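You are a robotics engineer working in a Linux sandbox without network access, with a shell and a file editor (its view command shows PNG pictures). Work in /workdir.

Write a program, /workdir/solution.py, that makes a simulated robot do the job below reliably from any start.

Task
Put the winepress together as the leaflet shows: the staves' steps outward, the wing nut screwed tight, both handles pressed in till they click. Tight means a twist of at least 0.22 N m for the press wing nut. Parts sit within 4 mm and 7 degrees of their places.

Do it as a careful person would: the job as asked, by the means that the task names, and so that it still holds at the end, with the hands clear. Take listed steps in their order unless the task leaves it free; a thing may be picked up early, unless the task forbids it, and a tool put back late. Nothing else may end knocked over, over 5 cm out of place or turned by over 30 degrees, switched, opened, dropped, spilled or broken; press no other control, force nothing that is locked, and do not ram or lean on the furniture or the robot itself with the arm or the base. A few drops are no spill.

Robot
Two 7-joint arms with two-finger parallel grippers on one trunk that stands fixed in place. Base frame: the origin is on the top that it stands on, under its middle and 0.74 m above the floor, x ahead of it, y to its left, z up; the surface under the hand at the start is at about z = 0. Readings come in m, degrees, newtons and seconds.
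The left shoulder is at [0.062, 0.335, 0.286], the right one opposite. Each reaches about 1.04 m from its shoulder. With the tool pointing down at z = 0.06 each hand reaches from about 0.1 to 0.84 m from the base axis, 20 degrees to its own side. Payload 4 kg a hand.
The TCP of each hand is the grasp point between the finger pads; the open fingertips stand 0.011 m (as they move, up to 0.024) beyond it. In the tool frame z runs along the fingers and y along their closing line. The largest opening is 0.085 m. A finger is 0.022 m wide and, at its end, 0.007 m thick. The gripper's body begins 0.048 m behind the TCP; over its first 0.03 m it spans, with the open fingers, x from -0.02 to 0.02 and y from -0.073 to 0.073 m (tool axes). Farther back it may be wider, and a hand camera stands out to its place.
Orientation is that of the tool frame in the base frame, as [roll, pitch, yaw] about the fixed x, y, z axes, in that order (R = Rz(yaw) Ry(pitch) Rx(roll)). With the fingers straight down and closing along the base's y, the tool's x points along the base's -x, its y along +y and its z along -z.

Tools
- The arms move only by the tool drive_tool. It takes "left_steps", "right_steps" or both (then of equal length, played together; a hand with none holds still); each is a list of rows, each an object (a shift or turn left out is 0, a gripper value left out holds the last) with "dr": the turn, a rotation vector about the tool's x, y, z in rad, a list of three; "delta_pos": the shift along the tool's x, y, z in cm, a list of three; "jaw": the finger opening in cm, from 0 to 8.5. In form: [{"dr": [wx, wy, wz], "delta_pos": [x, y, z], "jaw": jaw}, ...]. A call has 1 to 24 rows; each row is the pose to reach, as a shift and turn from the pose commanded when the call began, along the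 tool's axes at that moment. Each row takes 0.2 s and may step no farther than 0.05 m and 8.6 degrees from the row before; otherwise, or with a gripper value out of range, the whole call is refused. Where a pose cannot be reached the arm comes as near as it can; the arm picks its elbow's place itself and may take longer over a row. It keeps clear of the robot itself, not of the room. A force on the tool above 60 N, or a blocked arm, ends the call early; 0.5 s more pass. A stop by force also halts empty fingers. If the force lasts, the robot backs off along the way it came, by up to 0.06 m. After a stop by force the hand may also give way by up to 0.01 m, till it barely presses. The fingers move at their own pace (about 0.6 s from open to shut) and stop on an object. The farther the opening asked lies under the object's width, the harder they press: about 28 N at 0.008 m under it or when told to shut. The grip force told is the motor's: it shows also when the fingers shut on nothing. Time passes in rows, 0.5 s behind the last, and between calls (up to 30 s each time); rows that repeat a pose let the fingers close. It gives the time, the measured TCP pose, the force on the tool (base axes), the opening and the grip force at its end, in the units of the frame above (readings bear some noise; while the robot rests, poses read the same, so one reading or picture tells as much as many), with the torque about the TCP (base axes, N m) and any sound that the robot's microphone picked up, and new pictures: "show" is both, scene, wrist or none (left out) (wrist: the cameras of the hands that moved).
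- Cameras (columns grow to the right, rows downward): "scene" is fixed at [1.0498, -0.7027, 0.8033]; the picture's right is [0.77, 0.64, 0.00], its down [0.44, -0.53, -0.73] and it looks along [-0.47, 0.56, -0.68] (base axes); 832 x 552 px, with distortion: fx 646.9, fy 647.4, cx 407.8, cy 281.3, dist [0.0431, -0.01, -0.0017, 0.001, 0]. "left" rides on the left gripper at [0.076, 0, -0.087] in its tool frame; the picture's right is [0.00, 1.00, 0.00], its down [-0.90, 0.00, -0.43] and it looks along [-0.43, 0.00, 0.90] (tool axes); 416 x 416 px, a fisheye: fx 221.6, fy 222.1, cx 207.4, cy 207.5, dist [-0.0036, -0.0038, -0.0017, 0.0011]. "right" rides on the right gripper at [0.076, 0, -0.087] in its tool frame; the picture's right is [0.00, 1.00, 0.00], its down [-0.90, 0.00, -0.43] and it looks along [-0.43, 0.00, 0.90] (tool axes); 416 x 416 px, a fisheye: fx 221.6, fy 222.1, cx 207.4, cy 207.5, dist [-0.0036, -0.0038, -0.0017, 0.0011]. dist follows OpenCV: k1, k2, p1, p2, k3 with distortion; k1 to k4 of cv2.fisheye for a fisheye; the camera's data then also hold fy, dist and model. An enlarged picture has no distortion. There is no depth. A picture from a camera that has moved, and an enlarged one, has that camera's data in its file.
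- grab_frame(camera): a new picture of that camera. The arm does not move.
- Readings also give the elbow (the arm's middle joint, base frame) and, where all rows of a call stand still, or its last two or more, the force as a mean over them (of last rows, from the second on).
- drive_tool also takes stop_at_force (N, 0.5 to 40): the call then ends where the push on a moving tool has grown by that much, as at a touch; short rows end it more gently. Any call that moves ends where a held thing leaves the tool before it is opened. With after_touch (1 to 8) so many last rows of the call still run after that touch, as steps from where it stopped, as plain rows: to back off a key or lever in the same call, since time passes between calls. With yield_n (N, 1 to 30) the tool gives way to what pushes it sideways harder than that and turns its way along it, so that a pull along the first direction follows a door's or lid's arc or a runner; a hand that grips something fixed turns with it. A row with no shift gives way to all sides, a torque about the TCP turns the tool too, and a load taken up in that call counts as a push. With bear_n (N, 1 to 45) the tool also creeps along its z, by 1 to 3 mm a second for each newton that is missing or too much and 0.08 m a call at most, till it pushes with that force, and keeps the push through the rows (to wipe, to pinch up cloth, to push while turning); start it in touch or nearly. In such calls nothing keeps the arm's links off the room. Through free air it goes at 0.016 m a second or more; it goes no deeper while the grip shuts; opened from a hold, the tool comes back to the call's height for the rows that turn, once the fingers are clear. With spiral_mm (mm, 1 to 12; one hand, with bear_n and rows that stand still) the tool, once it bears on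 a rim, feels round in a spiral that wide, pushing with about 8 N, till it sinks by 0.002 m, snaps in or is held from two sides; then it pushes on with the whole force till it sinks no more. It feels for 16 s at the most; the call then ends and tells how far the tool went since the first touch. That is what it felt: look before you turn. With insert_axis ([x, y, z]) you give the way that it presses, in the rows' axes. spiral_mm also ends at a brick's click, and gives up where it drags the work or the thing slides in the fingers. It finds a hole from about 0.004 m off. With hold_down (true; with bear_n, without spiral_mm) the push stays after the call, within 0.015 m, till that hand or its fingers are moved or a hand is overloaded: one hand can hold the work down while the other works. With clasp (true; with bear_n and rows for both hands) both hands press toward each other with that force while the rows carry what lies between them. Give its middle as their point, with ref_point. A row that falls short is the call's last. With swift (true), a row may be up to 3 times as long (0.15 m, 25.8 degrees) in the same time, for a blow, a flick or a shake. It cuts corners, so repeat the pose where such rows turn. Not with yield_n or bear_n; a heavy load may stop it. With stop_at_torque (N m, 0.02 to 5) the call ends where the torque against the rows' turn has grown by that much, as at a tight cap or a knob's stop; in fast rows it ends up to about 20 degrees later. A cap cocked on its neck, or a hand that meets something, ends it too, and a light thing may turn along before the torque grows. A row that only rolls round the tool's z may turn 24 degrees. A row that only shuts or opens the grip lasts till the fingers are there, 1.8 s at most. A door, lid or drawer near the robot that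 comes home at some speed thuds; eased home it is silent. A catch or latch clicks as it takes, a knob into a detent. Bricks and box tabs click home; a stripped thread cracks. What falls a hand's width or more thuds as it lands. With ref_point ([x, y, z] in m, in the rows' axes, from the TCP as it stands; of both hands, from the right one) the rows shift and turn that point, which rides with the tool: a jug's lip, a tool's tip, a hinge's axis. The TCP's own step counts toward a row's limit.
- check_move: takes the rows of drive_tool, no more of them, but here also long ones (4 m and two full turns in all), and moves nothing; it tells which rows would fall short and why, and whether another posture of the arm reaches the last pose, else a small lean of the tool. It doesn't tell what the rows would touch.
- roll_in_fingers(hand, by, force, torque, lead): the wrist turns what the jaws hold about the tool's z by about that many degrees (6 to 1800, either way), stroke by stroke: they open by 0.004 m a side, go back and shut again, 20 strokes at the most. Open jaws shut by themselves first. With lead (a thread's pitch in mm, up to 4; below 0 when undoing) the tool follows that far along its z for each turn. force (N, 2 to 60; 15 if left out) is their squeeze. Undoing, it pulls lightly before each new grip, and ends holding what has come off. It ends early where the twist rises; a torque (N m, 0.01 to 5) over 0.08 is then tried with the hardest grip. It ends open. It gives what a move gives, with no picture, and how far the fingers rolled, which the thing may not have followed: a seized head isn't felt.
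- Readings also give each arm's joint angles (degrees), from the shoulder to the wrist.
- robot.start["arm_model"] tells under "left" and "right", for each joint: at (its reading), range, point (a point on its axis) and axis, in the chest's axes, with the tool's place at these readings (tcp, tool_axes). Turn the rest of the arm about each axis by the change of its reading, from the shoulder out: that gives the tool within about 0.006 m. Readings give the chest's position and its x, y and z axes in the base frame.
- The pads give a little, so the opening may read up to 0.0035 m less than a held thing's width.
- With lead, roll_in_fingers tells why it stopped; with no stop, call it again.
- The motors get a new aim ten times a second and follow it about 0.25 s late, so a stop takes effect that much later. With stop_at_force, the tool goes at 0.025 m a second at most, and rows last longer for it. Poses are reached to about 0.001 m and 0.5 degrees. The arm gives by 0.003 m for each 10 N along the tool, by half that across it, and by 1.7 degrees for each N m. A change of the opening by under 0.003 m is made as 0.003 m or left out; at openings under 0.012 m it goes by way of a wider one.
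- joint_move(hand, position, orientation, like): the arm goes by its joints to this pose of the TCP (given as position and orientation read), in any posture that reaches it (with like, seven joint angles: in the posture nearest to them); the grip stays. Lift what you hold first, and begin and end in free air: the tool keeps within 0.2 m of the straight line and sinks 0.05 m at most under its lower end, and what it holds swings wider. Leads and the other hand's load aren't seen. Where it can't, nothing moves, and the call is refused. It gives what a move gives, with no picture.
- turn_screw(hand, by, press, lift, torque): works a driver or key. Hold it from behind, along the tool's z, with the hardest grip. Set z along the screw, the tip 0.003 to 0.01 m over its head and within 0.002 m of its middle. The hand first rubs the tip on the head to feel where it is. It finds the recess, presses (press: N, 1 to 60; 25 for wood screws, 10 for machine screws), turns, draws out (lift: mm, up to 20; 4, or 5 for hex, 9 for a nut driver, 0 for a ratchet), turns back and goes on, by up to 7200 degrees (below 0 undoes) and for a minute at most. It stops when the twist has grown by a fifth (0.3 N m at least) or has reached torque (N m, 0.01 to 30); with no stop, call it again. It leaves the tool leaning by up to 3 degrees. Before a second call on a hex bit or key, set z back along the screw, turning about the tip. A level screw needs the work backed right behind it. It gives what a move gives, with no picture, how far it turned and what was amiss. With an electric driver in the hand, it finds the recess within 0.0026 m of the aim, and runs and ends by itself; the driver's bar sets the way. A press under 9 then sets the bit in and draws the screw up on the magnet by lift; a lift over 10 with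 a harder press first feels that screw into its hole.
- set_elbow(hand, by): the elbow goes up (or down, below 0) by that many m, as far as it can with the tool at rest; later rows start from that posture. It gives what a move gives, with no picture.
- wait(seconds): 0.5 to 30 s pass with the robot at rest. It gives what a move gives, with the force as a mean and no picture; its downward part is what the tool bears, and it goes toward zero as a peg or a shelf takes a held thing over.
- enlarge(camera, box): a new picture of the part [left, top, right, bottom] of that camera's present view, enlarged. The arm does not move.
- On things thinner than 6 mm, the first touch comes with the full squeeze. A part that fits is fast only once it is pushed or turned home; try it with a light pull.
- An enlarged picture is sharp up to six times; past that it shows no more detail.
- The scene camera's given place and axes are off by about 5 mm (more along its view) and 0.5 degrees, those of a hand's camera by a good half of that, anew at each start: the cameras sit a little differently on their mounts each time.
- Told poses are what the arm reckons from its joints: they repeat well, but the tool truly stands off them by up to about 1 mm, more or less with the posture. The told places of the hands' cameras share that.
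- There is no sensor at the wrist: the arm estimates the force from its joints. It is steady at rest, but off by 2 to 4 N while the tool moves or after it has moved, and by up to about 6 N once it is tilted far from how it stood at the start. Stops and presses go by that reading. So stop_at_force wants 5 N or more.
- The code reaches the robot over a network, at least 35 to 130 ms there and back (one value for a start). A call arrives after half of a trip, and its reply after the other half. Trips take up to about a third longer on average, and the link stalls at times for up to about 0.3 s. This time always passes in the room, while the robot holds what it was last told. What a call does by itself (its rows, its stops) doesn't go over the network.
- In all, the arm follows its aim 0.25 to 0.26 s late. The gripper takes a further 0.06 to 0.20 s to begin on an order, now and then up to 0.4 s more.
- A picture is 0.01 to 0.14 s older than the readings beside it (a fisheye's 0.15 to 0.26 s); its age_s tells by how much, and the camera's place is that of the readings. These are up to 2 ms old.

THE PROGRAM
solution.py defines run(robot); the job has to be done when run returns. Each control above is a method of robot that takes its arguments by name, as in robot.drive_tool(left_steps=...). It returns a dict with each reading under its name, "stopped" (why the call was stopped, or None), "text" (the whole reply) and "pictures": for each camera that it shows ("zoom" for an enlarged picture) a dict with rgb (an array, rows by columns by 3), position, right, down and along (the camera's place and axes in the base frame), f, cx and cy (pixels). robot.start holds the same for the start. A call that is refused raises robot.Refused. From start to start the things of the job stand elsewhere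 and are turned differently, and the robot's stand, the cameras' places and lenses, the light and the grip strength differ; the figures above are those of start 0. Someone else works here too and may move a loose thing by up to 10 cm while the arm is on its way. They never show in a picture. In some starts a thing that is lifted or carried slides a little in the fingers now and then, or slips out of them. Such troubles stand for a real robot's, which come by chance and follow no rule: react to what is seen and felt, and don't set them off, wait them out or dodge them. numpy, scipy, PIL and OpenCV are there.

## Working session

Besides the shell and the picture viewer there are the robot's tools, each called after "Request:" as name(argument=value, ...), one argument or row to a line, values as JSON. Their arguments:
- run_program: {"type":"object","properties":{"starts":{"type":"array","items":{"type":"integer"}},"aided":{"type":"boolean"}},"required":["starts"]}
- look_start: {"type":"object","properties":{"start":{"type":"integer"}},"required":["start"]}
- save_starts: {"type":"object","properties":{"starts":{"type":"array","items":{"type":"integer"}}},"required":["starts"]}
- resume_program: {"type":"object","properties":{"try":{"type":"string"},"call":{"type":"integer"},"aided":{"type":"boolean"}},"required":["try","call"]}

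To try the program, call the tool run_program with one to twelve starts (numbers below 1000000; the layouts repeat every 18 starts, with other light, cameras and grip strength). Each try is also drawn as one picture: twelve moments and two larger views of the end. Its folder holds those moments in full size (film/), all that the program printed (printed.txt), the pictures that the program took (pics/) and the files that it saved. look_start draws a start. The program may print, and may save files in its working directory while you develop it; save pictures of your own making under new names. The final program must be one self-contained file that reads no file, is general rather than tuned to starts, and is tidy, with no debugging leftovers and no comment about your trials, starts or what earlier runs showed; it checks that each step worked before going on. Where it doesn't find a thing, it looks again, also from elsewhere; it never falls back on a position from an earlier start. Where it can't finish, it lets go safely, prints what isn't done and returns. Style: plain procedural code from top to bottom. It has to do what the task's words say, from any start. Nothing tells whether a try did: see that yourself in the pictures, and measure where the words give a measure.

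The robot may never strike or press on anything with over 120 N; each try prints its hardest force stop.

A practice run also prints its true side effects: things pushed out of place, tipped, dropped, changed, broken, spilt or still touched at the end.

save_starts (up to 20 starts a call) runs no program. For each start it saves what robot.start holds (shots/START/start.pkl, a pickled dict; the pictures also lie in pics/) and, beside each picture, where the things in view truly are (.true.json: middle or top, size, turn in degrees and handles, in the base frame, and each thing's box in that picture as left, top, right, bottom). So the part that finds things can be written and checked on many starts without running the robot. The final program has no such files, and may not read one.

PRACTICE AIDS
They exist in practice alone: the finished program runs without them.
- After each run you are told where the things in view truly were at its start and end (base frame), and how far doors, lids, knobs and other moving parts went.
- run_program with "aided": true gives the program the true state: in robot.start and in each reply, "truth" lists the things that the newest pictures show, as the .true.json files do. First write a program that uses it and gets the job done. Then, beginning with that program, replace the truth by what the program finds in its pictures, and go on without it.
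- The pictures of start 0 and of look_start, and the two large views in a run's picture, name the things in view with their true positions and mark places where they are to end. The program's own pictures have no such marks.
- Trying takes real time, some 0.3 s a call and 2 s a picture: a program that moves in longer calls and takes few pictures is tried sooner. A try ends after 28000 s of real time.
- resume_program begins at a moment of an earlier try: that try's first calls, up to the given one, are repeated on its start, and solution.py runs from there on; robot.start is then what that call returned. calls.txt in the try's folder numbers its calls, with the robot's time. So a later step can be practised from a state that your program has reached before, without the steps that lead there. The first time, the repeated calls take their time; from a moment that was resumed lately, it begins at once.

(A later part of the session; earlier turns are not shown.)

View /workdir/pics/m.png

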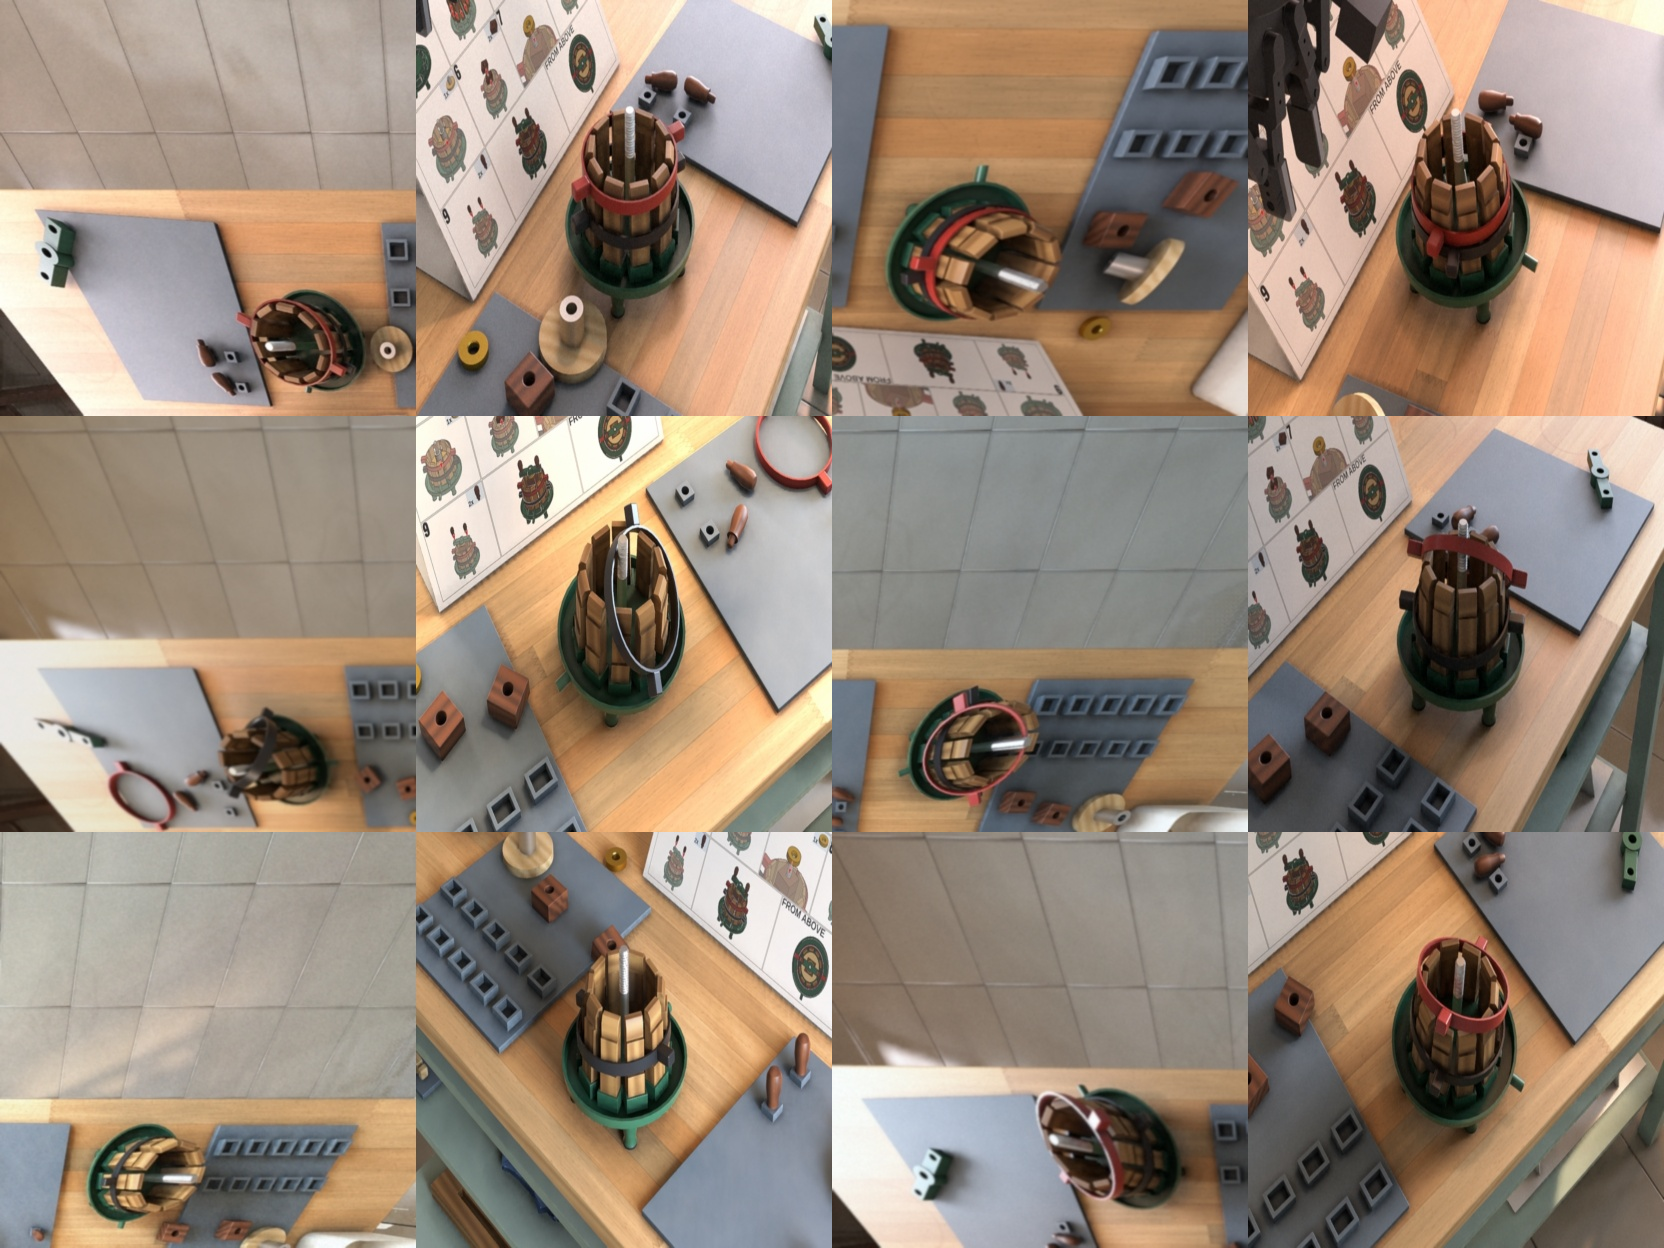

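```bash
cd /workdir/dev; wc -l *.py; cat mk; free -m; df -h /workdir | tail -1; cat f_find.py
```

```text
    90 a_geom.py
    11 an.py
   138 b_shapes.py
    38 ba.py
    40 base.py
     5 build.py
   155 c_parts.py
   208 d_fit.py
   261 e_arm.py
    10 ed.py
   595 f_find.py
   319 g_plan.py
   543 h_task.py
    36 lib.py
    22 m1.py
    20 m2.py
    37 m3.py
   112 meas.py
    13 mont.py
    19 rect.py
    16 x1.py
    42 x10.py
    15 x11.py
    34 x12.py
    24 x2.py
    22 x3.py
    26 x4.py
    22 x5.py
    21 x6.py
    17 x7.py
    24 x8.py
    22 x9.py
    32 x_dev.py
    96 y_log.py
    72 z_drop.py
    41 z_drop_old.py
  3198 total
#!/bin/bash
cd /workdir
if [ "$1" = final ]; then python3 dev/build.py a_geom b_shapes c_parts d_fit e_arm f_find g_plan h_task
else python3 dev/build.py a_geom b_shapes c_parts d_fit e_arm f_find g_plan h_task x_dev y_log $EXTRA
[ -n "$1" ] && echo "RESUME='/workdir/runs/$1.pkl'" >> solution.py; fi
python3 -m pyflakes solution.py 2>/dev/null | head; true
               total        used        free      shared  buff/cache   available
Mem:            3984         440        2858          13         971        3543
Swap:              0           0           0
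/dev/vda        252G   28G   55G  34% /


# ---------------------------------------------------------------- searching the table

WAYS = 8
FULL_EDGE = 250
TILE = 0.2
LAYER = 16 * MM
TILES = [np.array([x, y, 0]) for x in (0.3, 0.5, 0.7) for y in (-0.7, -0.5, -0.3, -0.1, 0.1, 0.3, 0.5)]
FLAT = np.array([5 * MM, 5 * MM, 1e-5, 1e-4, 1e-4, 0.2])
LOOSE = np.array([4 * MM, 4 * MM, 3 * MM, 0.1, 0.1, 0.2])
KIT = dict(stave=10, wide=1, narrow=1, plate=1, block=2, collar=1, nut=1, handle=2)
# The black hoop shows fewer of its edges than the other parts do.
EDGE_SHARE = dict(wide=0.9)

# The ways a part can rest: its pitch, its roll about its own z, and the range and step of its yaw, in degrees.
USUAL = dict(stave=[(0, 0, 360, 15)], wide=[(0, 0, 180, 5)], narrow=[(0, 0, 180, 5)], plate=[(0, 0, 1, 1)],
             block=[(0, 0, 90, 10)], collar=[(0, 0, 1, 1)], nut=[(0, 0, 180, 6), (15, 0, 360, 8)],
             handle=[(0, 0, 1, 1), (84, 0, 360, 10)])
FALLEN = dict(stave=[(95, 0, 360, 5), (90, 90, 360, 5), (90, 180, 360, 5), (90, 270, 360, 5)],
              block=[(90, 0, 180, 10)], collar=[(90, 0, 180, 10)], handle=[(65, 0, 360, 10), (103, 0, 360, 10)])
PROPPED = {kind: [(pitch, roll, 360, step) for pitch in range(7, most, 7) for roll in rolls]
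           for kind, most, rolls, step in (
               ('stave', 160, (0, 90, 180, 270), 6), ('wide', 50, (0, 60, 120), 12), ('narrow', 50, (0, 60, 120), 12),
               ('plate', 110, (0,), 12), ('block', 90, (0, 45), 12), ('collar', 90, (0,), 20),
               ('nut', 45, (0, 45, 90, 135), 8), ('handle', 150, (0,), 10))}
# Turns about a part's own x and z, in degrees, after which it looks much the same.
TWINS = dict(stave=[(flip, roll) for flip in (0, 180) for roll in (0, 90, 180, 270)], handle=[(0, 0), (180, 0)])
# What a part may lie on: the table, a mat, the rack's holders, the stand's rim and its sockets; or the press.
FLOORS = (0, MAT_TOP, MAT_TOP + 10 * MM, 48.4 * MM, SOCKET_TOP)
PRESS_FLOORS = tuple(np.arange(56, 180, 8) * MM)


def edge_maps(view, middle):
    """For each of a few directions, how much more edge a pixel has than its surroundings, for things at middle."""
    scale = 1.2 ** round(np.log(view['f'][0] / distance(camera_pose(view)[:3, 3], middle)) / np.log(1.2))
    if view.get('scale') != scale:
        image = cv2.GaussianBlur(view['image'], (0, 0), max(0.4, 0.5 * MM * scale))
        light = image.mean(-1, keepdims=True) + 40
        gx, gy = (cv2.Sobel(image, cv2.CV_32F, k, 1 - k) / 8 / light for k in (1, 0))
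        xx, yy, xy = (gx * gx).sum(-1), (gy * gy).sum(-1), (gx * gy).sum(-1)
        strength = np.sqrt(np.hypot(xx - yy, 2 * xy))
        strength = strength ** 2 / (strength ** 2 + 0.025 ** 2)
        way = 0.5 * np.arctan2(2 * xy, xx - yy) + np.pi / 2
        responses = [strength * np.cos(way - k * np.pi / WAYS) ** 8 for k in range(WAYS)]
        maps = [cv2.GaussianBlur(response, (0, 0), max(0.6, MM * scale))
                - cv2.GaussianBlur(response, (0, 0), max(3, 7 * MM * scale)) for response in responses]
        view.update(scale=scale, maps=np.round(FULL_EDGE * np.array(maps)).astype(np.int16))
    return view['maps']


def edge_ways(view, points, tangents):
    """Which of the edge maps belongs to each edge sample."""
    along = project(view, points + MM * tangents) - project(view, points)
    return np.round(np.arctan2(along[:, 1], along[:, 0]) * WAYS / np.pi).astype(int) % WAYS


def lay_out(view, middle, grid, margin, floors=(0,), solids=()):
    """Prepares a view for matching things that stand round middle, on floors of these heights."""
    pad = int(margin / grid)
    count = int(TILE / grid) + 1
    steps = (np.arange(count + 2 * pad) - pad - (count - 1) / 2) * grid
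    plane = middle + np.stack(np.broadcast_arrays(steps[:, None], steps[None], 0.0), -1)
    return dict(view=view, maps=edge_maps(view, middle), plane=plane, pad=pad, count=count, grid=grid,
                middle=middle, floors=floors, solids=solids, planes={}, layers={})


def laid_flat(sheet, height):
    """A view's edge maps, laid on the level plane at a height, where no solids hide it."""
    key = round(height / MM)
    if key not in sheet['planes']:
        view, plane = sheet['view'], sheet['plane'] + Z * height
        eye, coarse = camera_pose(view)[:3, 3], plane[::2, ::2]
        ahead = coarse + unit(eye - coarse) * LAYER
        covered = hidden(ahead.reshape(-1, 3), eye, sheet['solids'], -MM).reshape(coarse.shape[:2])
        uv = project(view, plane)
        inside = in_picture(view, uv) & ~covered.repeat(2, 0).repeat(2, 1)[:len(plane), :len(plane)]
        u, v = np.moveaxis(np.round(uv).astype(int) * inside[..., None], -1, 0)
        sheet['planes'][key] = sheet['maps'][:, v, u] * inside
    return sheet['planes'][key]


def layer(sheet, index):
    """The laid maps at so many layers over each of the floors."""
    if index not in sheet['layers']:
        planes = [laid_flat(sheet, floor + index * LAYER) for floor in sheet['floors']]
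        sheet['layers'][index] = np.ascontiguousarray(np.stack(planes, -1))
    return sheet['layers'][index]


def match_over_tile(sheet, model, pose):
    """How well a model, turned and raised as pose says, matches at each place of the tile and on each floor."""
    view, count = sheet['view'], sheet['count']
    pose, eye = shifted(pose, sheet['middle']), camera_pose(view)[:3, 3]
    own_eye = carry(inverse(pose), eye)
    edges = outline(model, own_eye)
    edges = edges[np.argsort(np.arange(len(edges)) * 0.618034 % 1)[:220]]
    edges = edges[~hidden(edges[:, :3], own_eye, model['solids'])][:110]
    points, tangents = carry(pose, edges[:, :3]), edges[:, 3:] @ pose[:3, :3].T
    ways = edge_ways(view, points, tangents)
    across = np.linalg.norm(np.cross(unit(points - eye), tangents), axis=1) > 0.4
    indices = np.round(points[:, 2] / LAYER).astype(int)
    points = eye + (points - eye) * ((indices * LAYER - eye[2]) / (points[:, 2] - eye[2]))[:, None]
    cells = np.round((points - sheet['middle'])[:, :2] / sheet['grid']).astype(int) + sheet['pad']
    inside = (cells >= 0).all(1) & (cells <= 2 * sheet['pad']).all(1)
    total = np.zeros((count, count, len(sheet['floors'])), np.int16)
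    for i, j, index, way in np.column_stack([cells, indices, ways])[across & inside].tolist():
        total += layer(sheet, index)[way, i:i + count, j:j + count]
    return total / np.float32(FULL_EDGE * max(across.sum(), 12))


def guesses(sheets, model, poses, most):
    """The best few places of a model in a tile, as pairs of score and pose; the high floors are the stand's."""
    sheet, floors = sheets[0], np.array(sheets[0]['floors'])
    places = sheet['plane'][sheet['pad']:-sheet['pad'], sheet['pad']:-sheet['pad']]
    scores = np.array([sum(match_over_tile(s, model, pose) for s in sheets) for pose in poses])
    best = scores.max(0) / len(sheets)
    if floors.max() > 0.04:
        best[(np.linalg.norm(places - the_stand()['pose'][:3, 3], axis=-1) > 0.1)[..., None] & (floors > 0.04)] = 0
    top = best.max(-1)
    peaks = np.argwhere(top >= cv2.dilate(top, np.ones((9, 9))))
    found = []
    for i, j in sorted(peaks, key=lambda p: -top[p[0], p[1]])[:most]:
        k = best[i, j].argmax()
        found.append((top[i, j], shifted(poses[scores[:, i, j, k].argmax()], places[i, j] + Z * floors[k])))
    return found


def spins(stop, step, start=0):
    """Turns about z, in degrees, as poses."""
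    return [upright((0, 0, 0), yaw * DEG) for yaw in np.arange(start, stop, step)]


def resting(kind, pitch, roll):
    """The pose of a part that lies on a level top over the origin, pitched and rolled by so many degrees."""
    pose, model = frame(rotation=turn(Y * pitch * DEG) @ turn(Z * roll * DEG)), MODEL[kind]
    return shifted(pose, -np.r_[carry(pose, model['middle'])[:2], carry(pose, model['points'])[:, 2].min()])


def new_body(kind, pose, freedom=None):
    return dict(make_body(MODEL[kind], pose, freedom), kind=kind)


def known(*kinds):
    return [body for body in WORLD if body['kind'] in kinds]


def fitted(kind):
    """The poses, in the stand's frame, of the parts of this kind that are in place."""
    return [pose for name, pose in FITTED if name == kind]


def the_stand():
    return known('stand')[0]


def forget(body):
    WORLD[:] = [b for b in WORLD if b is not body]


def all_but(*bodies):
    return [b for b in WORLD if not any(b is body for body in bodies)]


def points_of(body):
    return carry(body['pose'], body['model']['points'])


def middle_of(body):
    return carry(body['pose'], body['model']['middle'])


def inner_points(body):
    return carry(body['pose'], np.vstack([solid['middle'] + share * solid['reach'][:, None] * solid['normals']
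                                          for solid in body['model']['solids'] for share in (0.3, 0.7)]))


def raised_solids(body):
    """A body's solids in the base frame; of a mat, only what stands on it."""
    return placed(body['model']['solids'][body['kind'] in ('mat', 'rack'):], body['pose'])


def overlapping(body):
    """Whether a body stands where a known thing already is; the spindle may run through it, and hoops fit snugly."""
    slack = 7 * MM if body['kind'] in HOOPS else 4 * MM
    for rival in WORLD:
        apart = distance(middle_of(body), middle_of(rival))
        if apart < body['model']['radius'] + rival['model']['radius']:
            points, solids = points_of(rival), raised_solids(rival)
            if rival['kind'] == 'stand':
                points, solids = points[np.hypot(*rival['model']['points'][:, :2].T) > 9 * MM], solids[1:]
            depth = min(gap(points, raised_solids(body), 0.0),
                        gap(np.vstack([points_of(body), inner_points(body)]), solids, 0.0))
            if depth < -slack or (apart < 12 * MM and rival['kind'] in KIT):
                return True
    return False


def afloat(body):
    """Whether a body touches nothing that could bear it."""
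    solids = [solid for bearer in all_but(body, *known('leaflet', 'tub')) for solid in raised_solids(bearer)]
    points = np.vstack([points_of(body), inner_points(body)])
    return headroom(points, 0.0) > 12 * MM and gap(points, solids) > 8 * MM


def slant_of(body):
    """How far a part leans from the nearest of its usual ways to rest."""
    return min(abs(tilt_of(body['pose']) - rest[0] * DEG) for rest in USUAL[body['kind']])


def askew(body):
    """Whether a part lies in none of its usual ways, or on top of something."""
    return slant_of(body) > 8 * DEG or headroom(points_of(body), -2 * MM) > 6 * MM


def merit(views, body):
    """How sure it is that a body is there: its support, less where little of it can be seen."""
    share, count = support(views, body, known('stand', 'leaflet', 'tub', *KIT))
    whole = len(views) * (len(body['model']['edges']) + 2 * len(body['model']['turned']))
    return share / EDGE_SHARE.get(body['kind'], 1) * min(1, count / (0.35 * whole))


def colours(views, body):
    """The colours that each view shows at a body's inner points; not a number where something is in the way."""
    points, found = inner_points(body), []
    solids = [solid for rival in all_but(body) for solid in raised_solids(rival)]
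    for view in views:
        uv = project(view, points)
        seen = in_picture(view, uv) & ~hidden(points, camera_pose(view)[:3, 3], view['solids'] + solids)
        found.append(np.where(seen[:, None], sample(view['image'], uv[None])[0] + 10, np.nan))
    return np.reshape(found, (-1, 3))


def tint(views, body):
    """The shares of red, green and blue that the views show on a body."""
    found = np.vstack([colours(views, body), np.ones(3)])
    return np.nanmedian(found / found.sum(1, keepdims=True), 0)


def novelty(views, body):
    """How much a body's place looks different from what the same cameras showed before anything was touched."""
    views = [v for v in views if np.allclose(v['told'][:3, 3], UNTOUCHED[v['camera']]['told'][:3, 3], atol=0.01)]
    change = np.abs(np.log(colours(views, body) / colours([UNTOUCHED[view['camera']] for view in views], body)))
    return np.nanmedian(np.r_[change.max(1), 1.0])


def plausible(views, body):
    """Whether a body rests freely, has the colour that such a part had in the hand and, if it fell, is new there."""
    kind = body['kind']
    if overlapping(body) or afloat(body) or headroom(points_of(body), -2 * MM) < -12 * MM:
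        return False
    if kind in TINT and distance(tint(views, body), TINT[kind]) > 0.11:
        return False
    return kind not in LOST or slant_of(body) < 20 * DEG or novelty(views, body) > 0.1


def match_stand(stand, views):
    """Sets the stand where the views show it; gives the place that each view by itself would choose."""
    sheets = [lay_out(view, stand['pose'][:3, 3], 1.5 * MM, 0.2) for view in views]
    pose = max(spins(36, 3), key=lambda spin: sum(match_over_tile(s, stand['model'], spin).max() for s in sheets))
    places = [guesses([sheet], stand['model'], [pose], 1)[0][1][:3, 3] for sheet in sheets]
    stand['pose'] = shifted(pose, np.median(places, 0))
    return places


def face_spout(stand, views):
    """Turns the stand by whole sockets till its spout is where the views show it."""
    spout = frame((0, -92 * MM, 38 * MM), turn(X * 90 * DEG))
    turns = [dict(stand, pose=stand['pose'] @ spin) for spin in spins(360, 36)]
    stand['pose'] = max(turns, key=lambda s: support(views, new_body('spout', s['pose'] @ spout), [s])[0]
                        + 3 * support(views, s)[0])['pose']


def find_furnishings(views):
    """The mats, the leaflet and the tub, from each camera's whole picture."""
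    found = {kind: [] for kind in ('mat', 'rack', 'leaflet', 'tub')}
    for middle in TILES:
        sheets = [lay_out(views[camera], middle, 4 * MM, 0.36) for camera in (hand_for(middle), 'scene')]
        for kind in found:
            found[kind] += guesses(sheets, MODEL[kind], spins(13, 2, -12), 2)
    for kind, places in found.items():
        before = known(kind)
        WORLD[:] = all_but(*before)
        bodies = [new_body(kind, pose, FLAT) for _, pose in sorted(places, key=lambda p: -p[0])[:5]]
        for body in bodies:
            fit(list(views.values()), [body], [8 * MM, 5 * MM, 3 * MM], WORLD)
        others = known('stand', *found)
        bodies = [b for b in bodies if all(distance(middle_of(b), middle_of(m)) > 0.15 for m in others)]
        bodies = before + [b for b in bodies if b['support'] > 0.4]
        if bodies:
            WORLD.append(max(bodies, key=lambda b: support(list(views.values()), b, WORLD)[0]))


def candidates(views, middle, kinds, rests):
    """Parts of these kinds that may lie round middle, in any of the rests, fitted to the views."""
    floors = PRESS_FLOORS if middle[2] > 0.08 else FLOORS if FALLEN in rests else FLOORS[:2]
    solids = raised_solids(the_stand())
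    sheets = [lay_out(view, middle * (1, 1, 0), 2 * MM, 0.11, floors, solids + view['solids']) for view in views]
    found = []
    for kind in kinds:
        bodies = []
        for pitch, roll, period, step in [rest for table in rests for rest in table.get(kind, [])]:
            poses = [spin @ resting(kind, pitch, roll) for spin in spins(period, step)]
            bodies += [dict(new_body(kind, pose, LOOSE), views=views, score=score)
                       for score, pose in guesses(sheets, MODEL[kind], poses, 4 + kinds[kind]) if score > 0.07]
        bodies = [body for body in sorted(bodies, key=lambda b: -b['score']) if plausible(views, body)]
        for body in bodies[:30]:
            fit(views, [body], FINE, WORLD)
            if body['support'] > 0.45 and plausible(views, body):
                find_lugs(views, body)
                found.append(body)
    return found


def missing():
    counts = {kind: count - len(known(kind)) - len(fitted(kind)) for kind, count in KIT.items()}
    return {kind: count for kind, count in counts.items() if count > 0}


def doubts(body):
    """How often a close look has failed to show such a part at this place."""
    return sum(kind == body['kind'] and distance(place, middle_of(body)) < 0.02 for kind, place in MISTAKEN)


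def admit(found, least):
    """Adds the most convincing candidates to the known things, as far as such parts are missing."""
    for body in found:
        body['merit'] = merit(body['views'], body) + body['score'] - 0.3 * max(0, doubts(body) - 1)
    for body in sorted(found, key=lambda b: -b['merit']):
        if body['merit'] > least and body['kind'] in missing() and not overlapping(body):
            WORLD.append(body)


def spot_stand(stand, views):
    """Sets the stand roughly where whole pictures show it."""
    found = []
    for middle in TILES:
        if abs(middle[1]) < 0.35:
            sheets = [lay_out(view, middle, 4 * MM, 0.24) for view in views]
            found += guesses(sheets, stand['model'], spins(36, 12), 1)
    stand['pose'] = max(found, key=lambda guess: guess[0])[1]


def calibrate():
    """Finds the stand, and from views all round it, how the cameras sit on their mounts."""
    stand = new_body('stand', frame(), FLAT)
    for _ in range(3):
        reset_mounts()
        spot_stand(stand, [look(camera) for camera in CAMERAS])
        views = [look(camera, extent(stand), 20 * MM) for camera in CAMERAS]
        middle = stand['pose'][:3, 3] + 0.07 * Z
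        for hand in HANDS:
            for yaw, tilt in ((-80, 0), (0, -15), (0, 15), (80, 0)):
                yaw = bearing(hand, pointing(middle, 0)) + yaw * DEG
                go(hand, eased(hand, aiming(hand, middle, yaw, tilt * DEG, 0.3)))
                views.append(look(hand, extent(stand)))
            go(hand, home(hand))
        for view, place in zip(views, match_stand(stand, views)):
            view['nudge'][:3] = (stand['pose'][:3, 3] - place).clip(-0.02, 0.02) @ view['told'][:3, :3]
        fit(views, [stand], [3 * MM, 3 * MM, 2 * MM, 1.2 * MM, 1.2 * MM], cameras=CAMERAS, nudged=True)
        if min(support([view], stand)[0] for view in views) > 0.5:
            face_spout(stand, views)
            WORLD.append(stand)
            return
    raise Trouble('the stand was not found')


def find_press():
    """With the hands at home, finds the stand and what is built on it again; gives the views."""
    stand = the_stand()
    for attempt in range(3):
        trial = dict(stand, freedom=FLAT)
        if attempt:
            spot_stand(trial, [look(camera) for camera in CAMERAS])
        views = [look(camera, extent(trial), 20 * MM) for camera in CAMERAS]
        if attempt:
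            match_stand(trial, views)
        fit(views, [trial], [3 * MM, 2 * MM, 1.2 * MM], all_but(stand), nudged=True)
        if attempt:
            face_spout(trial, views)
        bare = dict(stand['model'], edges=MODEL['stand']['edges'])
        if max(trial['support'], support(views, dict(trial, model=bare), all_but(stand))[0]) > 0.56:
            move_press(trial['pose'])
            return views
    raise Trouble('the stand is not to be seen')


def move_press(pose):
    """Notes a new pose of the stand; a part that rides on it goes along."""
    stand = the_stand()
    for body in WORLD:
        if 'seat' in body:
            body['pose'] = pose @ inverse(stand['pose']) @ body['pose']
    stand['pose'] = pose


def tile_views(middle):
    corners = [middle + (i * half, j * half, z) for half, z in ((0.14, 0), (0.1, 0.11))
               for i in (1, -1) for j in (1, -1)]
    return [look(camera, corners, 0) for camera in (hand_for(middle), 'scene')]


def mat_tiles():
    return [carry(mat['pose'], (x, y, 0)) for mat in known('mat', 'rack') for x in (-0.115, 0.085) for y in (-0.1, 0.1)]


def survey():
    """Finds the furnishings and the loose parts; a holder of the rack counts as full till it is known to be empty."""
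    withdraw()
    WORLD[:] = [body for body in WORLD if body['kind'] not in KIT or body['pose'][2, 3] > 0.03]
    views = {camera: look(camera) for camera in CAMERAS}
    if not UNTOUCHED:
        UNTOUCHED.update(views)
    find_furnishings(views)
    for rack in known('rack'):
        WORLD.extend(dict(new_body('stave', rack['pose'] @ frame((x * MM, y * MM, MAT_TOP))), holder=(x, y))
                     for x, y in HOLDERS if (x, y) not in EMPTIED)
    found = []
    for middle in mat_tiles():
        found += candidates(tile_views(middle), middle, missing(), [USUAL])
    admit(found, 0.7)


def best_candidates(views, middle, kind, rests):
    """The two most convincing candidates of a kind that lie apart in a tile, each fitted closely."""
    best = []
    for body in sorted(candidates(views, middle, {kind: 1}, rests), key=lambda b: -merit(views, b) - b['score']):
        if len(best) < 2 and all(distance(middle_of(body), middle_of(rival)) > 0.02 for rival in best):
            best.append(body)
    return [twin for twin in (best_twin(views, body) for body in best) if plausible(views, twin)]


def search_tiles(kind, tiles, side, rests):
    """Looks for a part from home or, given a side in degrees, from above each tile; tells whether one was found."""
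    found, count = [], len(known(kind))
    for middle in tiles:
        if side is None:
            withdraw()
        else:
            hand = hand_for(middle)
            yaw = bearing(hand, pointing(middle, 0)) + side * DEG
            travel(hand, eased(hand, aiming(hand, middle, yaw, -20 * DEG * (side == 0), 0.42)))
        found += best_candidates(tile_views(middle), middle, kind, rests)
        admit(found, 1.0)
        if len(known(kind)) > count:
            return True
    admit(found, 0.8)
    return len(known(kind)) > count


def search(kind):
    """Looks for a missing part where it was lost, or on the mats; unless another like it is at hand, also all over."""
    press = the_stand()['pose'][:3, 3]
    place = LOST.get(kind, press) * (1, 1, 0)
    around = [place] + [place + (x, y, 0) for x in (-0.1, 0.1) for y in (-0.1, 0.1)]
    if distance(place, press) < 0.15:
        around.insert(1, press + 0.11 * Z)
    near = around if kind in LOST else mat_tiles()
    table = sorted(TILES, key=lambda middle: distance(middle, place))
    flat, any_way = [USUAL, FALLEN], [USUAL, FALLEN, PROPPED]
    if search_tiles(kind, near, None, flat) or search_tiles(kind, near, None, any_way) or known(kind):
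        return
    for tiles, side, rests in ((table, None, flat), (near, 0, any_way), (table, 0, flat),
                               (near, 70, any_way), (near, -70, any_way), (table, None, any_way)):
        if search_tiles(kind, tiles, side, rests):
            return
    raise Lost(f'the {NAME[kind]} was not found')


def headroom(points, margin):
    """How far the lowest of the points is above the table, or above a mat that is widened by margin."""
    floor = np.zeros(len(points))
    for mat in known('mat', 'rack'):
        size = mat['model']['solids'][0]['reach'][:2] + margin
        floor[(np.abs(carry(inverse(mat['pose']), points)[:, :2]) < size).all(1)] = MAT_TOP
    return (points[:, 2] - floor).min()


def evidence(body):
    """How many edges speak for a fit, less those against it; so steps that show outweigh a stave's smooth side."""
    return body['shown'] * (2 * body['support'] - 1)


def refit(views, body, poses, freedom, reaches=(5 * MM, 3 * MM, 2 * MM, 1.2 * MM)):
    """A copy of the body at the best fit to the views that comes of any of these first guesses."""
    trials = [dict(body, pose=pose, freedom=freedom) for pose in poses]
    for trial in trials:
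        fit(views, [trial], reaches, all_but(body))
    return max(trials, key=evidence)


def lattice(a, b):
    """Shifts that cover the parallelogram from -a - b to a + b closely."""
    s, t = (np.linspace(-1, 1, 1 + 2 * round(np.linalg.norm(side) / (1.25 * MM))) for side in (a, b))
    return (s[:, None, None] * a + t[:, None] * b).reshape(-1, 3)


def turned_about(point, vector, pose):
    return shifted(frame(rotation=turn(vector)) @ shifted(pose, -point), point)


def likeliest(views, body, poses, shifts):
    """Of the poses, each moved by each of the shifts, the three distinct ones that meet the views' edges best."""
    scores = np.zeros((len(poses), len(shifts)))
    for view in views:
        maps = edge_maps(view, middle_of(body))
        for row, pose in zip(scores, poses):
            edges = seen_edges(view, dict(body, pose=pose), all_but(body))
            points = carry(pose, edges[:, :3])
            uv = project(view, points + shifts[:, None])
            inside = in_picture(view, uv)
            u, v = np.moveaxis(np.round(uv).astype(int) * inside[..., None], -1, 0)
            ways = edge_ways(view, points, edges[:, 3:] @ pose[:3, :3].T)
            row += (maps[ways, v, u] * inside).sum(1) / (len(edges) + 20)
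    found, points = [], body['model']['points']
    for k in np.argsort(-scores, axis=None)[:300]:
        pose = shifted(poses[k // len(shifts)], shifts[k % len(shifts)])
        if len(found) < 3 and all(np.abs(carry(pose, points) - carry(p, points)).max() > 3 * MM for p in found):
            found.append(pose)
    return found


def find_lugs(views, body):
    """Turns a hoop about its own axis till its lugs are where the views show them."""
    if body['kind'] in HOOPS:
        poses = likeliest(views, body, [body['pose'] @ spin for spin in spins(180, 2)], np.zeros((1, 3)))
        body.update(refit(views, body, poses, body['freedom'], FINE))


def grounded(view, body, poses):
    """One view tells little of a part's distance, so it is fitted resting on what is under it; gives the best fit."""
    variants = [(pose, LOOSE * (1, 1, 0.05, 1, 1, 1), 0.0) for pose in poses if body['kind'] != 'stave']
    variants += [(upright(pose[:3, 3], yaw_of(pose)), FLAT, 0.06) for pose in poses if tilt_of(pose) < 12 * DEG]
    trials = []
    for pose, freedom, bonus in variants:
        ray = carry(pose, body['model']['middle']) - camera_pose(view)[:3, 3]
        over = headroom(carry(pose, body['model']['points']), -2 * MM)
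        if abs(over) < 10 * MM:
            pose = shifted(pose, -over * ray / ray[2])
        trial = refit([view], body, [pose], freedom, FINE)
        find_lugs([view], trial)
        trials.append((merit([view], trial) + bonus - 0.15 * (abs(over) >= 10 * MM), trial))
    return max(trials, key=lambda rated: rated[0])[1]


def sight(hand, body):
    """Mends the pose of a part that rests in a usual way from one close look; tells whether that shows it."""
    view, fits = look(hand, extent(body), 20 * MM), []
    forget(body)
    shifts = lattice(10 * MM * X, 10 * MM * Y)
    for flip in (0, 180) if body['kind'] in TWINS else (0,):
        poses = [turned_about(middle_of(body), Z * (flip + yaw) * DEG, body['pose'])
                 for yaw in (0, -12, -8, -4, 4, 8, 12)]
        trial = grounded(view, body, poses[:1] + likeliest([view], body, poses, shifts))
        fits.append((merit([view], trial) - 0.02 * bool(flip), trial['pose']))
    best, pose = max(fits, key=lambda rated: rated[0])
    if best > 0.78:
        body['pose'] = pose
    WORLD.append(body)
    return best > 0.78


def best_twin(views, body):
    """The best fit to the views near a body's pose, or near one that looks much the same."""
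    x, y, z = body['pose'][:3, :3].T
    shifts = np.vstack([lattice(20 * MM * z, 5 * MM * x) + k * 2.5 * MM * y for k in range(-2, 3)])
    middle, poses = middle_of(body), []
    for flip, roll in TWINS.get(body['kind'], [(0, 0)]):
        twin = turned_about(middle, x * flip * DEG, turned_about(middle, z * roll * DEG, body['pose']))
        leaned = [turned_about(middle, (a * x + b * y) * DEG, twin) for a in range(-8, 9, 4) for b in range(-8, 9, 4)]
        poses += likeliest(views, body, leaned, shifts)[:1]
    best = refit(views, body, [body['pose']] + poses, LOOSE * (1, 1, 1, 2, 2, 1))
    find_lugs(views, best)
    return best


def study(body):
    """Mends the pose of a part that lies askew or has been moved, from close looks from several sides."""
    hand, views = hand_for(middle_of(body)), []
    for pose in vantages(hand, body):
        travel(hand, pose, 0.04)
        views.append(look(hand, extent(body), 30 * MM))
    forget(body)
    best = best_twin(views, body)
    if merit(views, best) < 0.83:
        rivals = best_candidates(views, middle_of(body), body['kind'], [USUAL, FALLEN, PROPPED])
        best = max([best] + rivals, key=lambda trial: (merit(views, trial) > 0.78, evidence(trial)))
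    if merit(views, best) < (0.66 if doubts(body) else 0.78):
        if body.get('merit', 1) > 0.9:
            LOST[body['kind']] = middle_of(body)
        MISTAKEN.append((body['kind'], middle_of(body)))
        EMPTIED.add(body.get('holder'))
        raise Trouble(f'the {NAME[body["kind"]]} is not where it was seen')
    body['pose'] = best['pose']
    WORLD.append(body)
```

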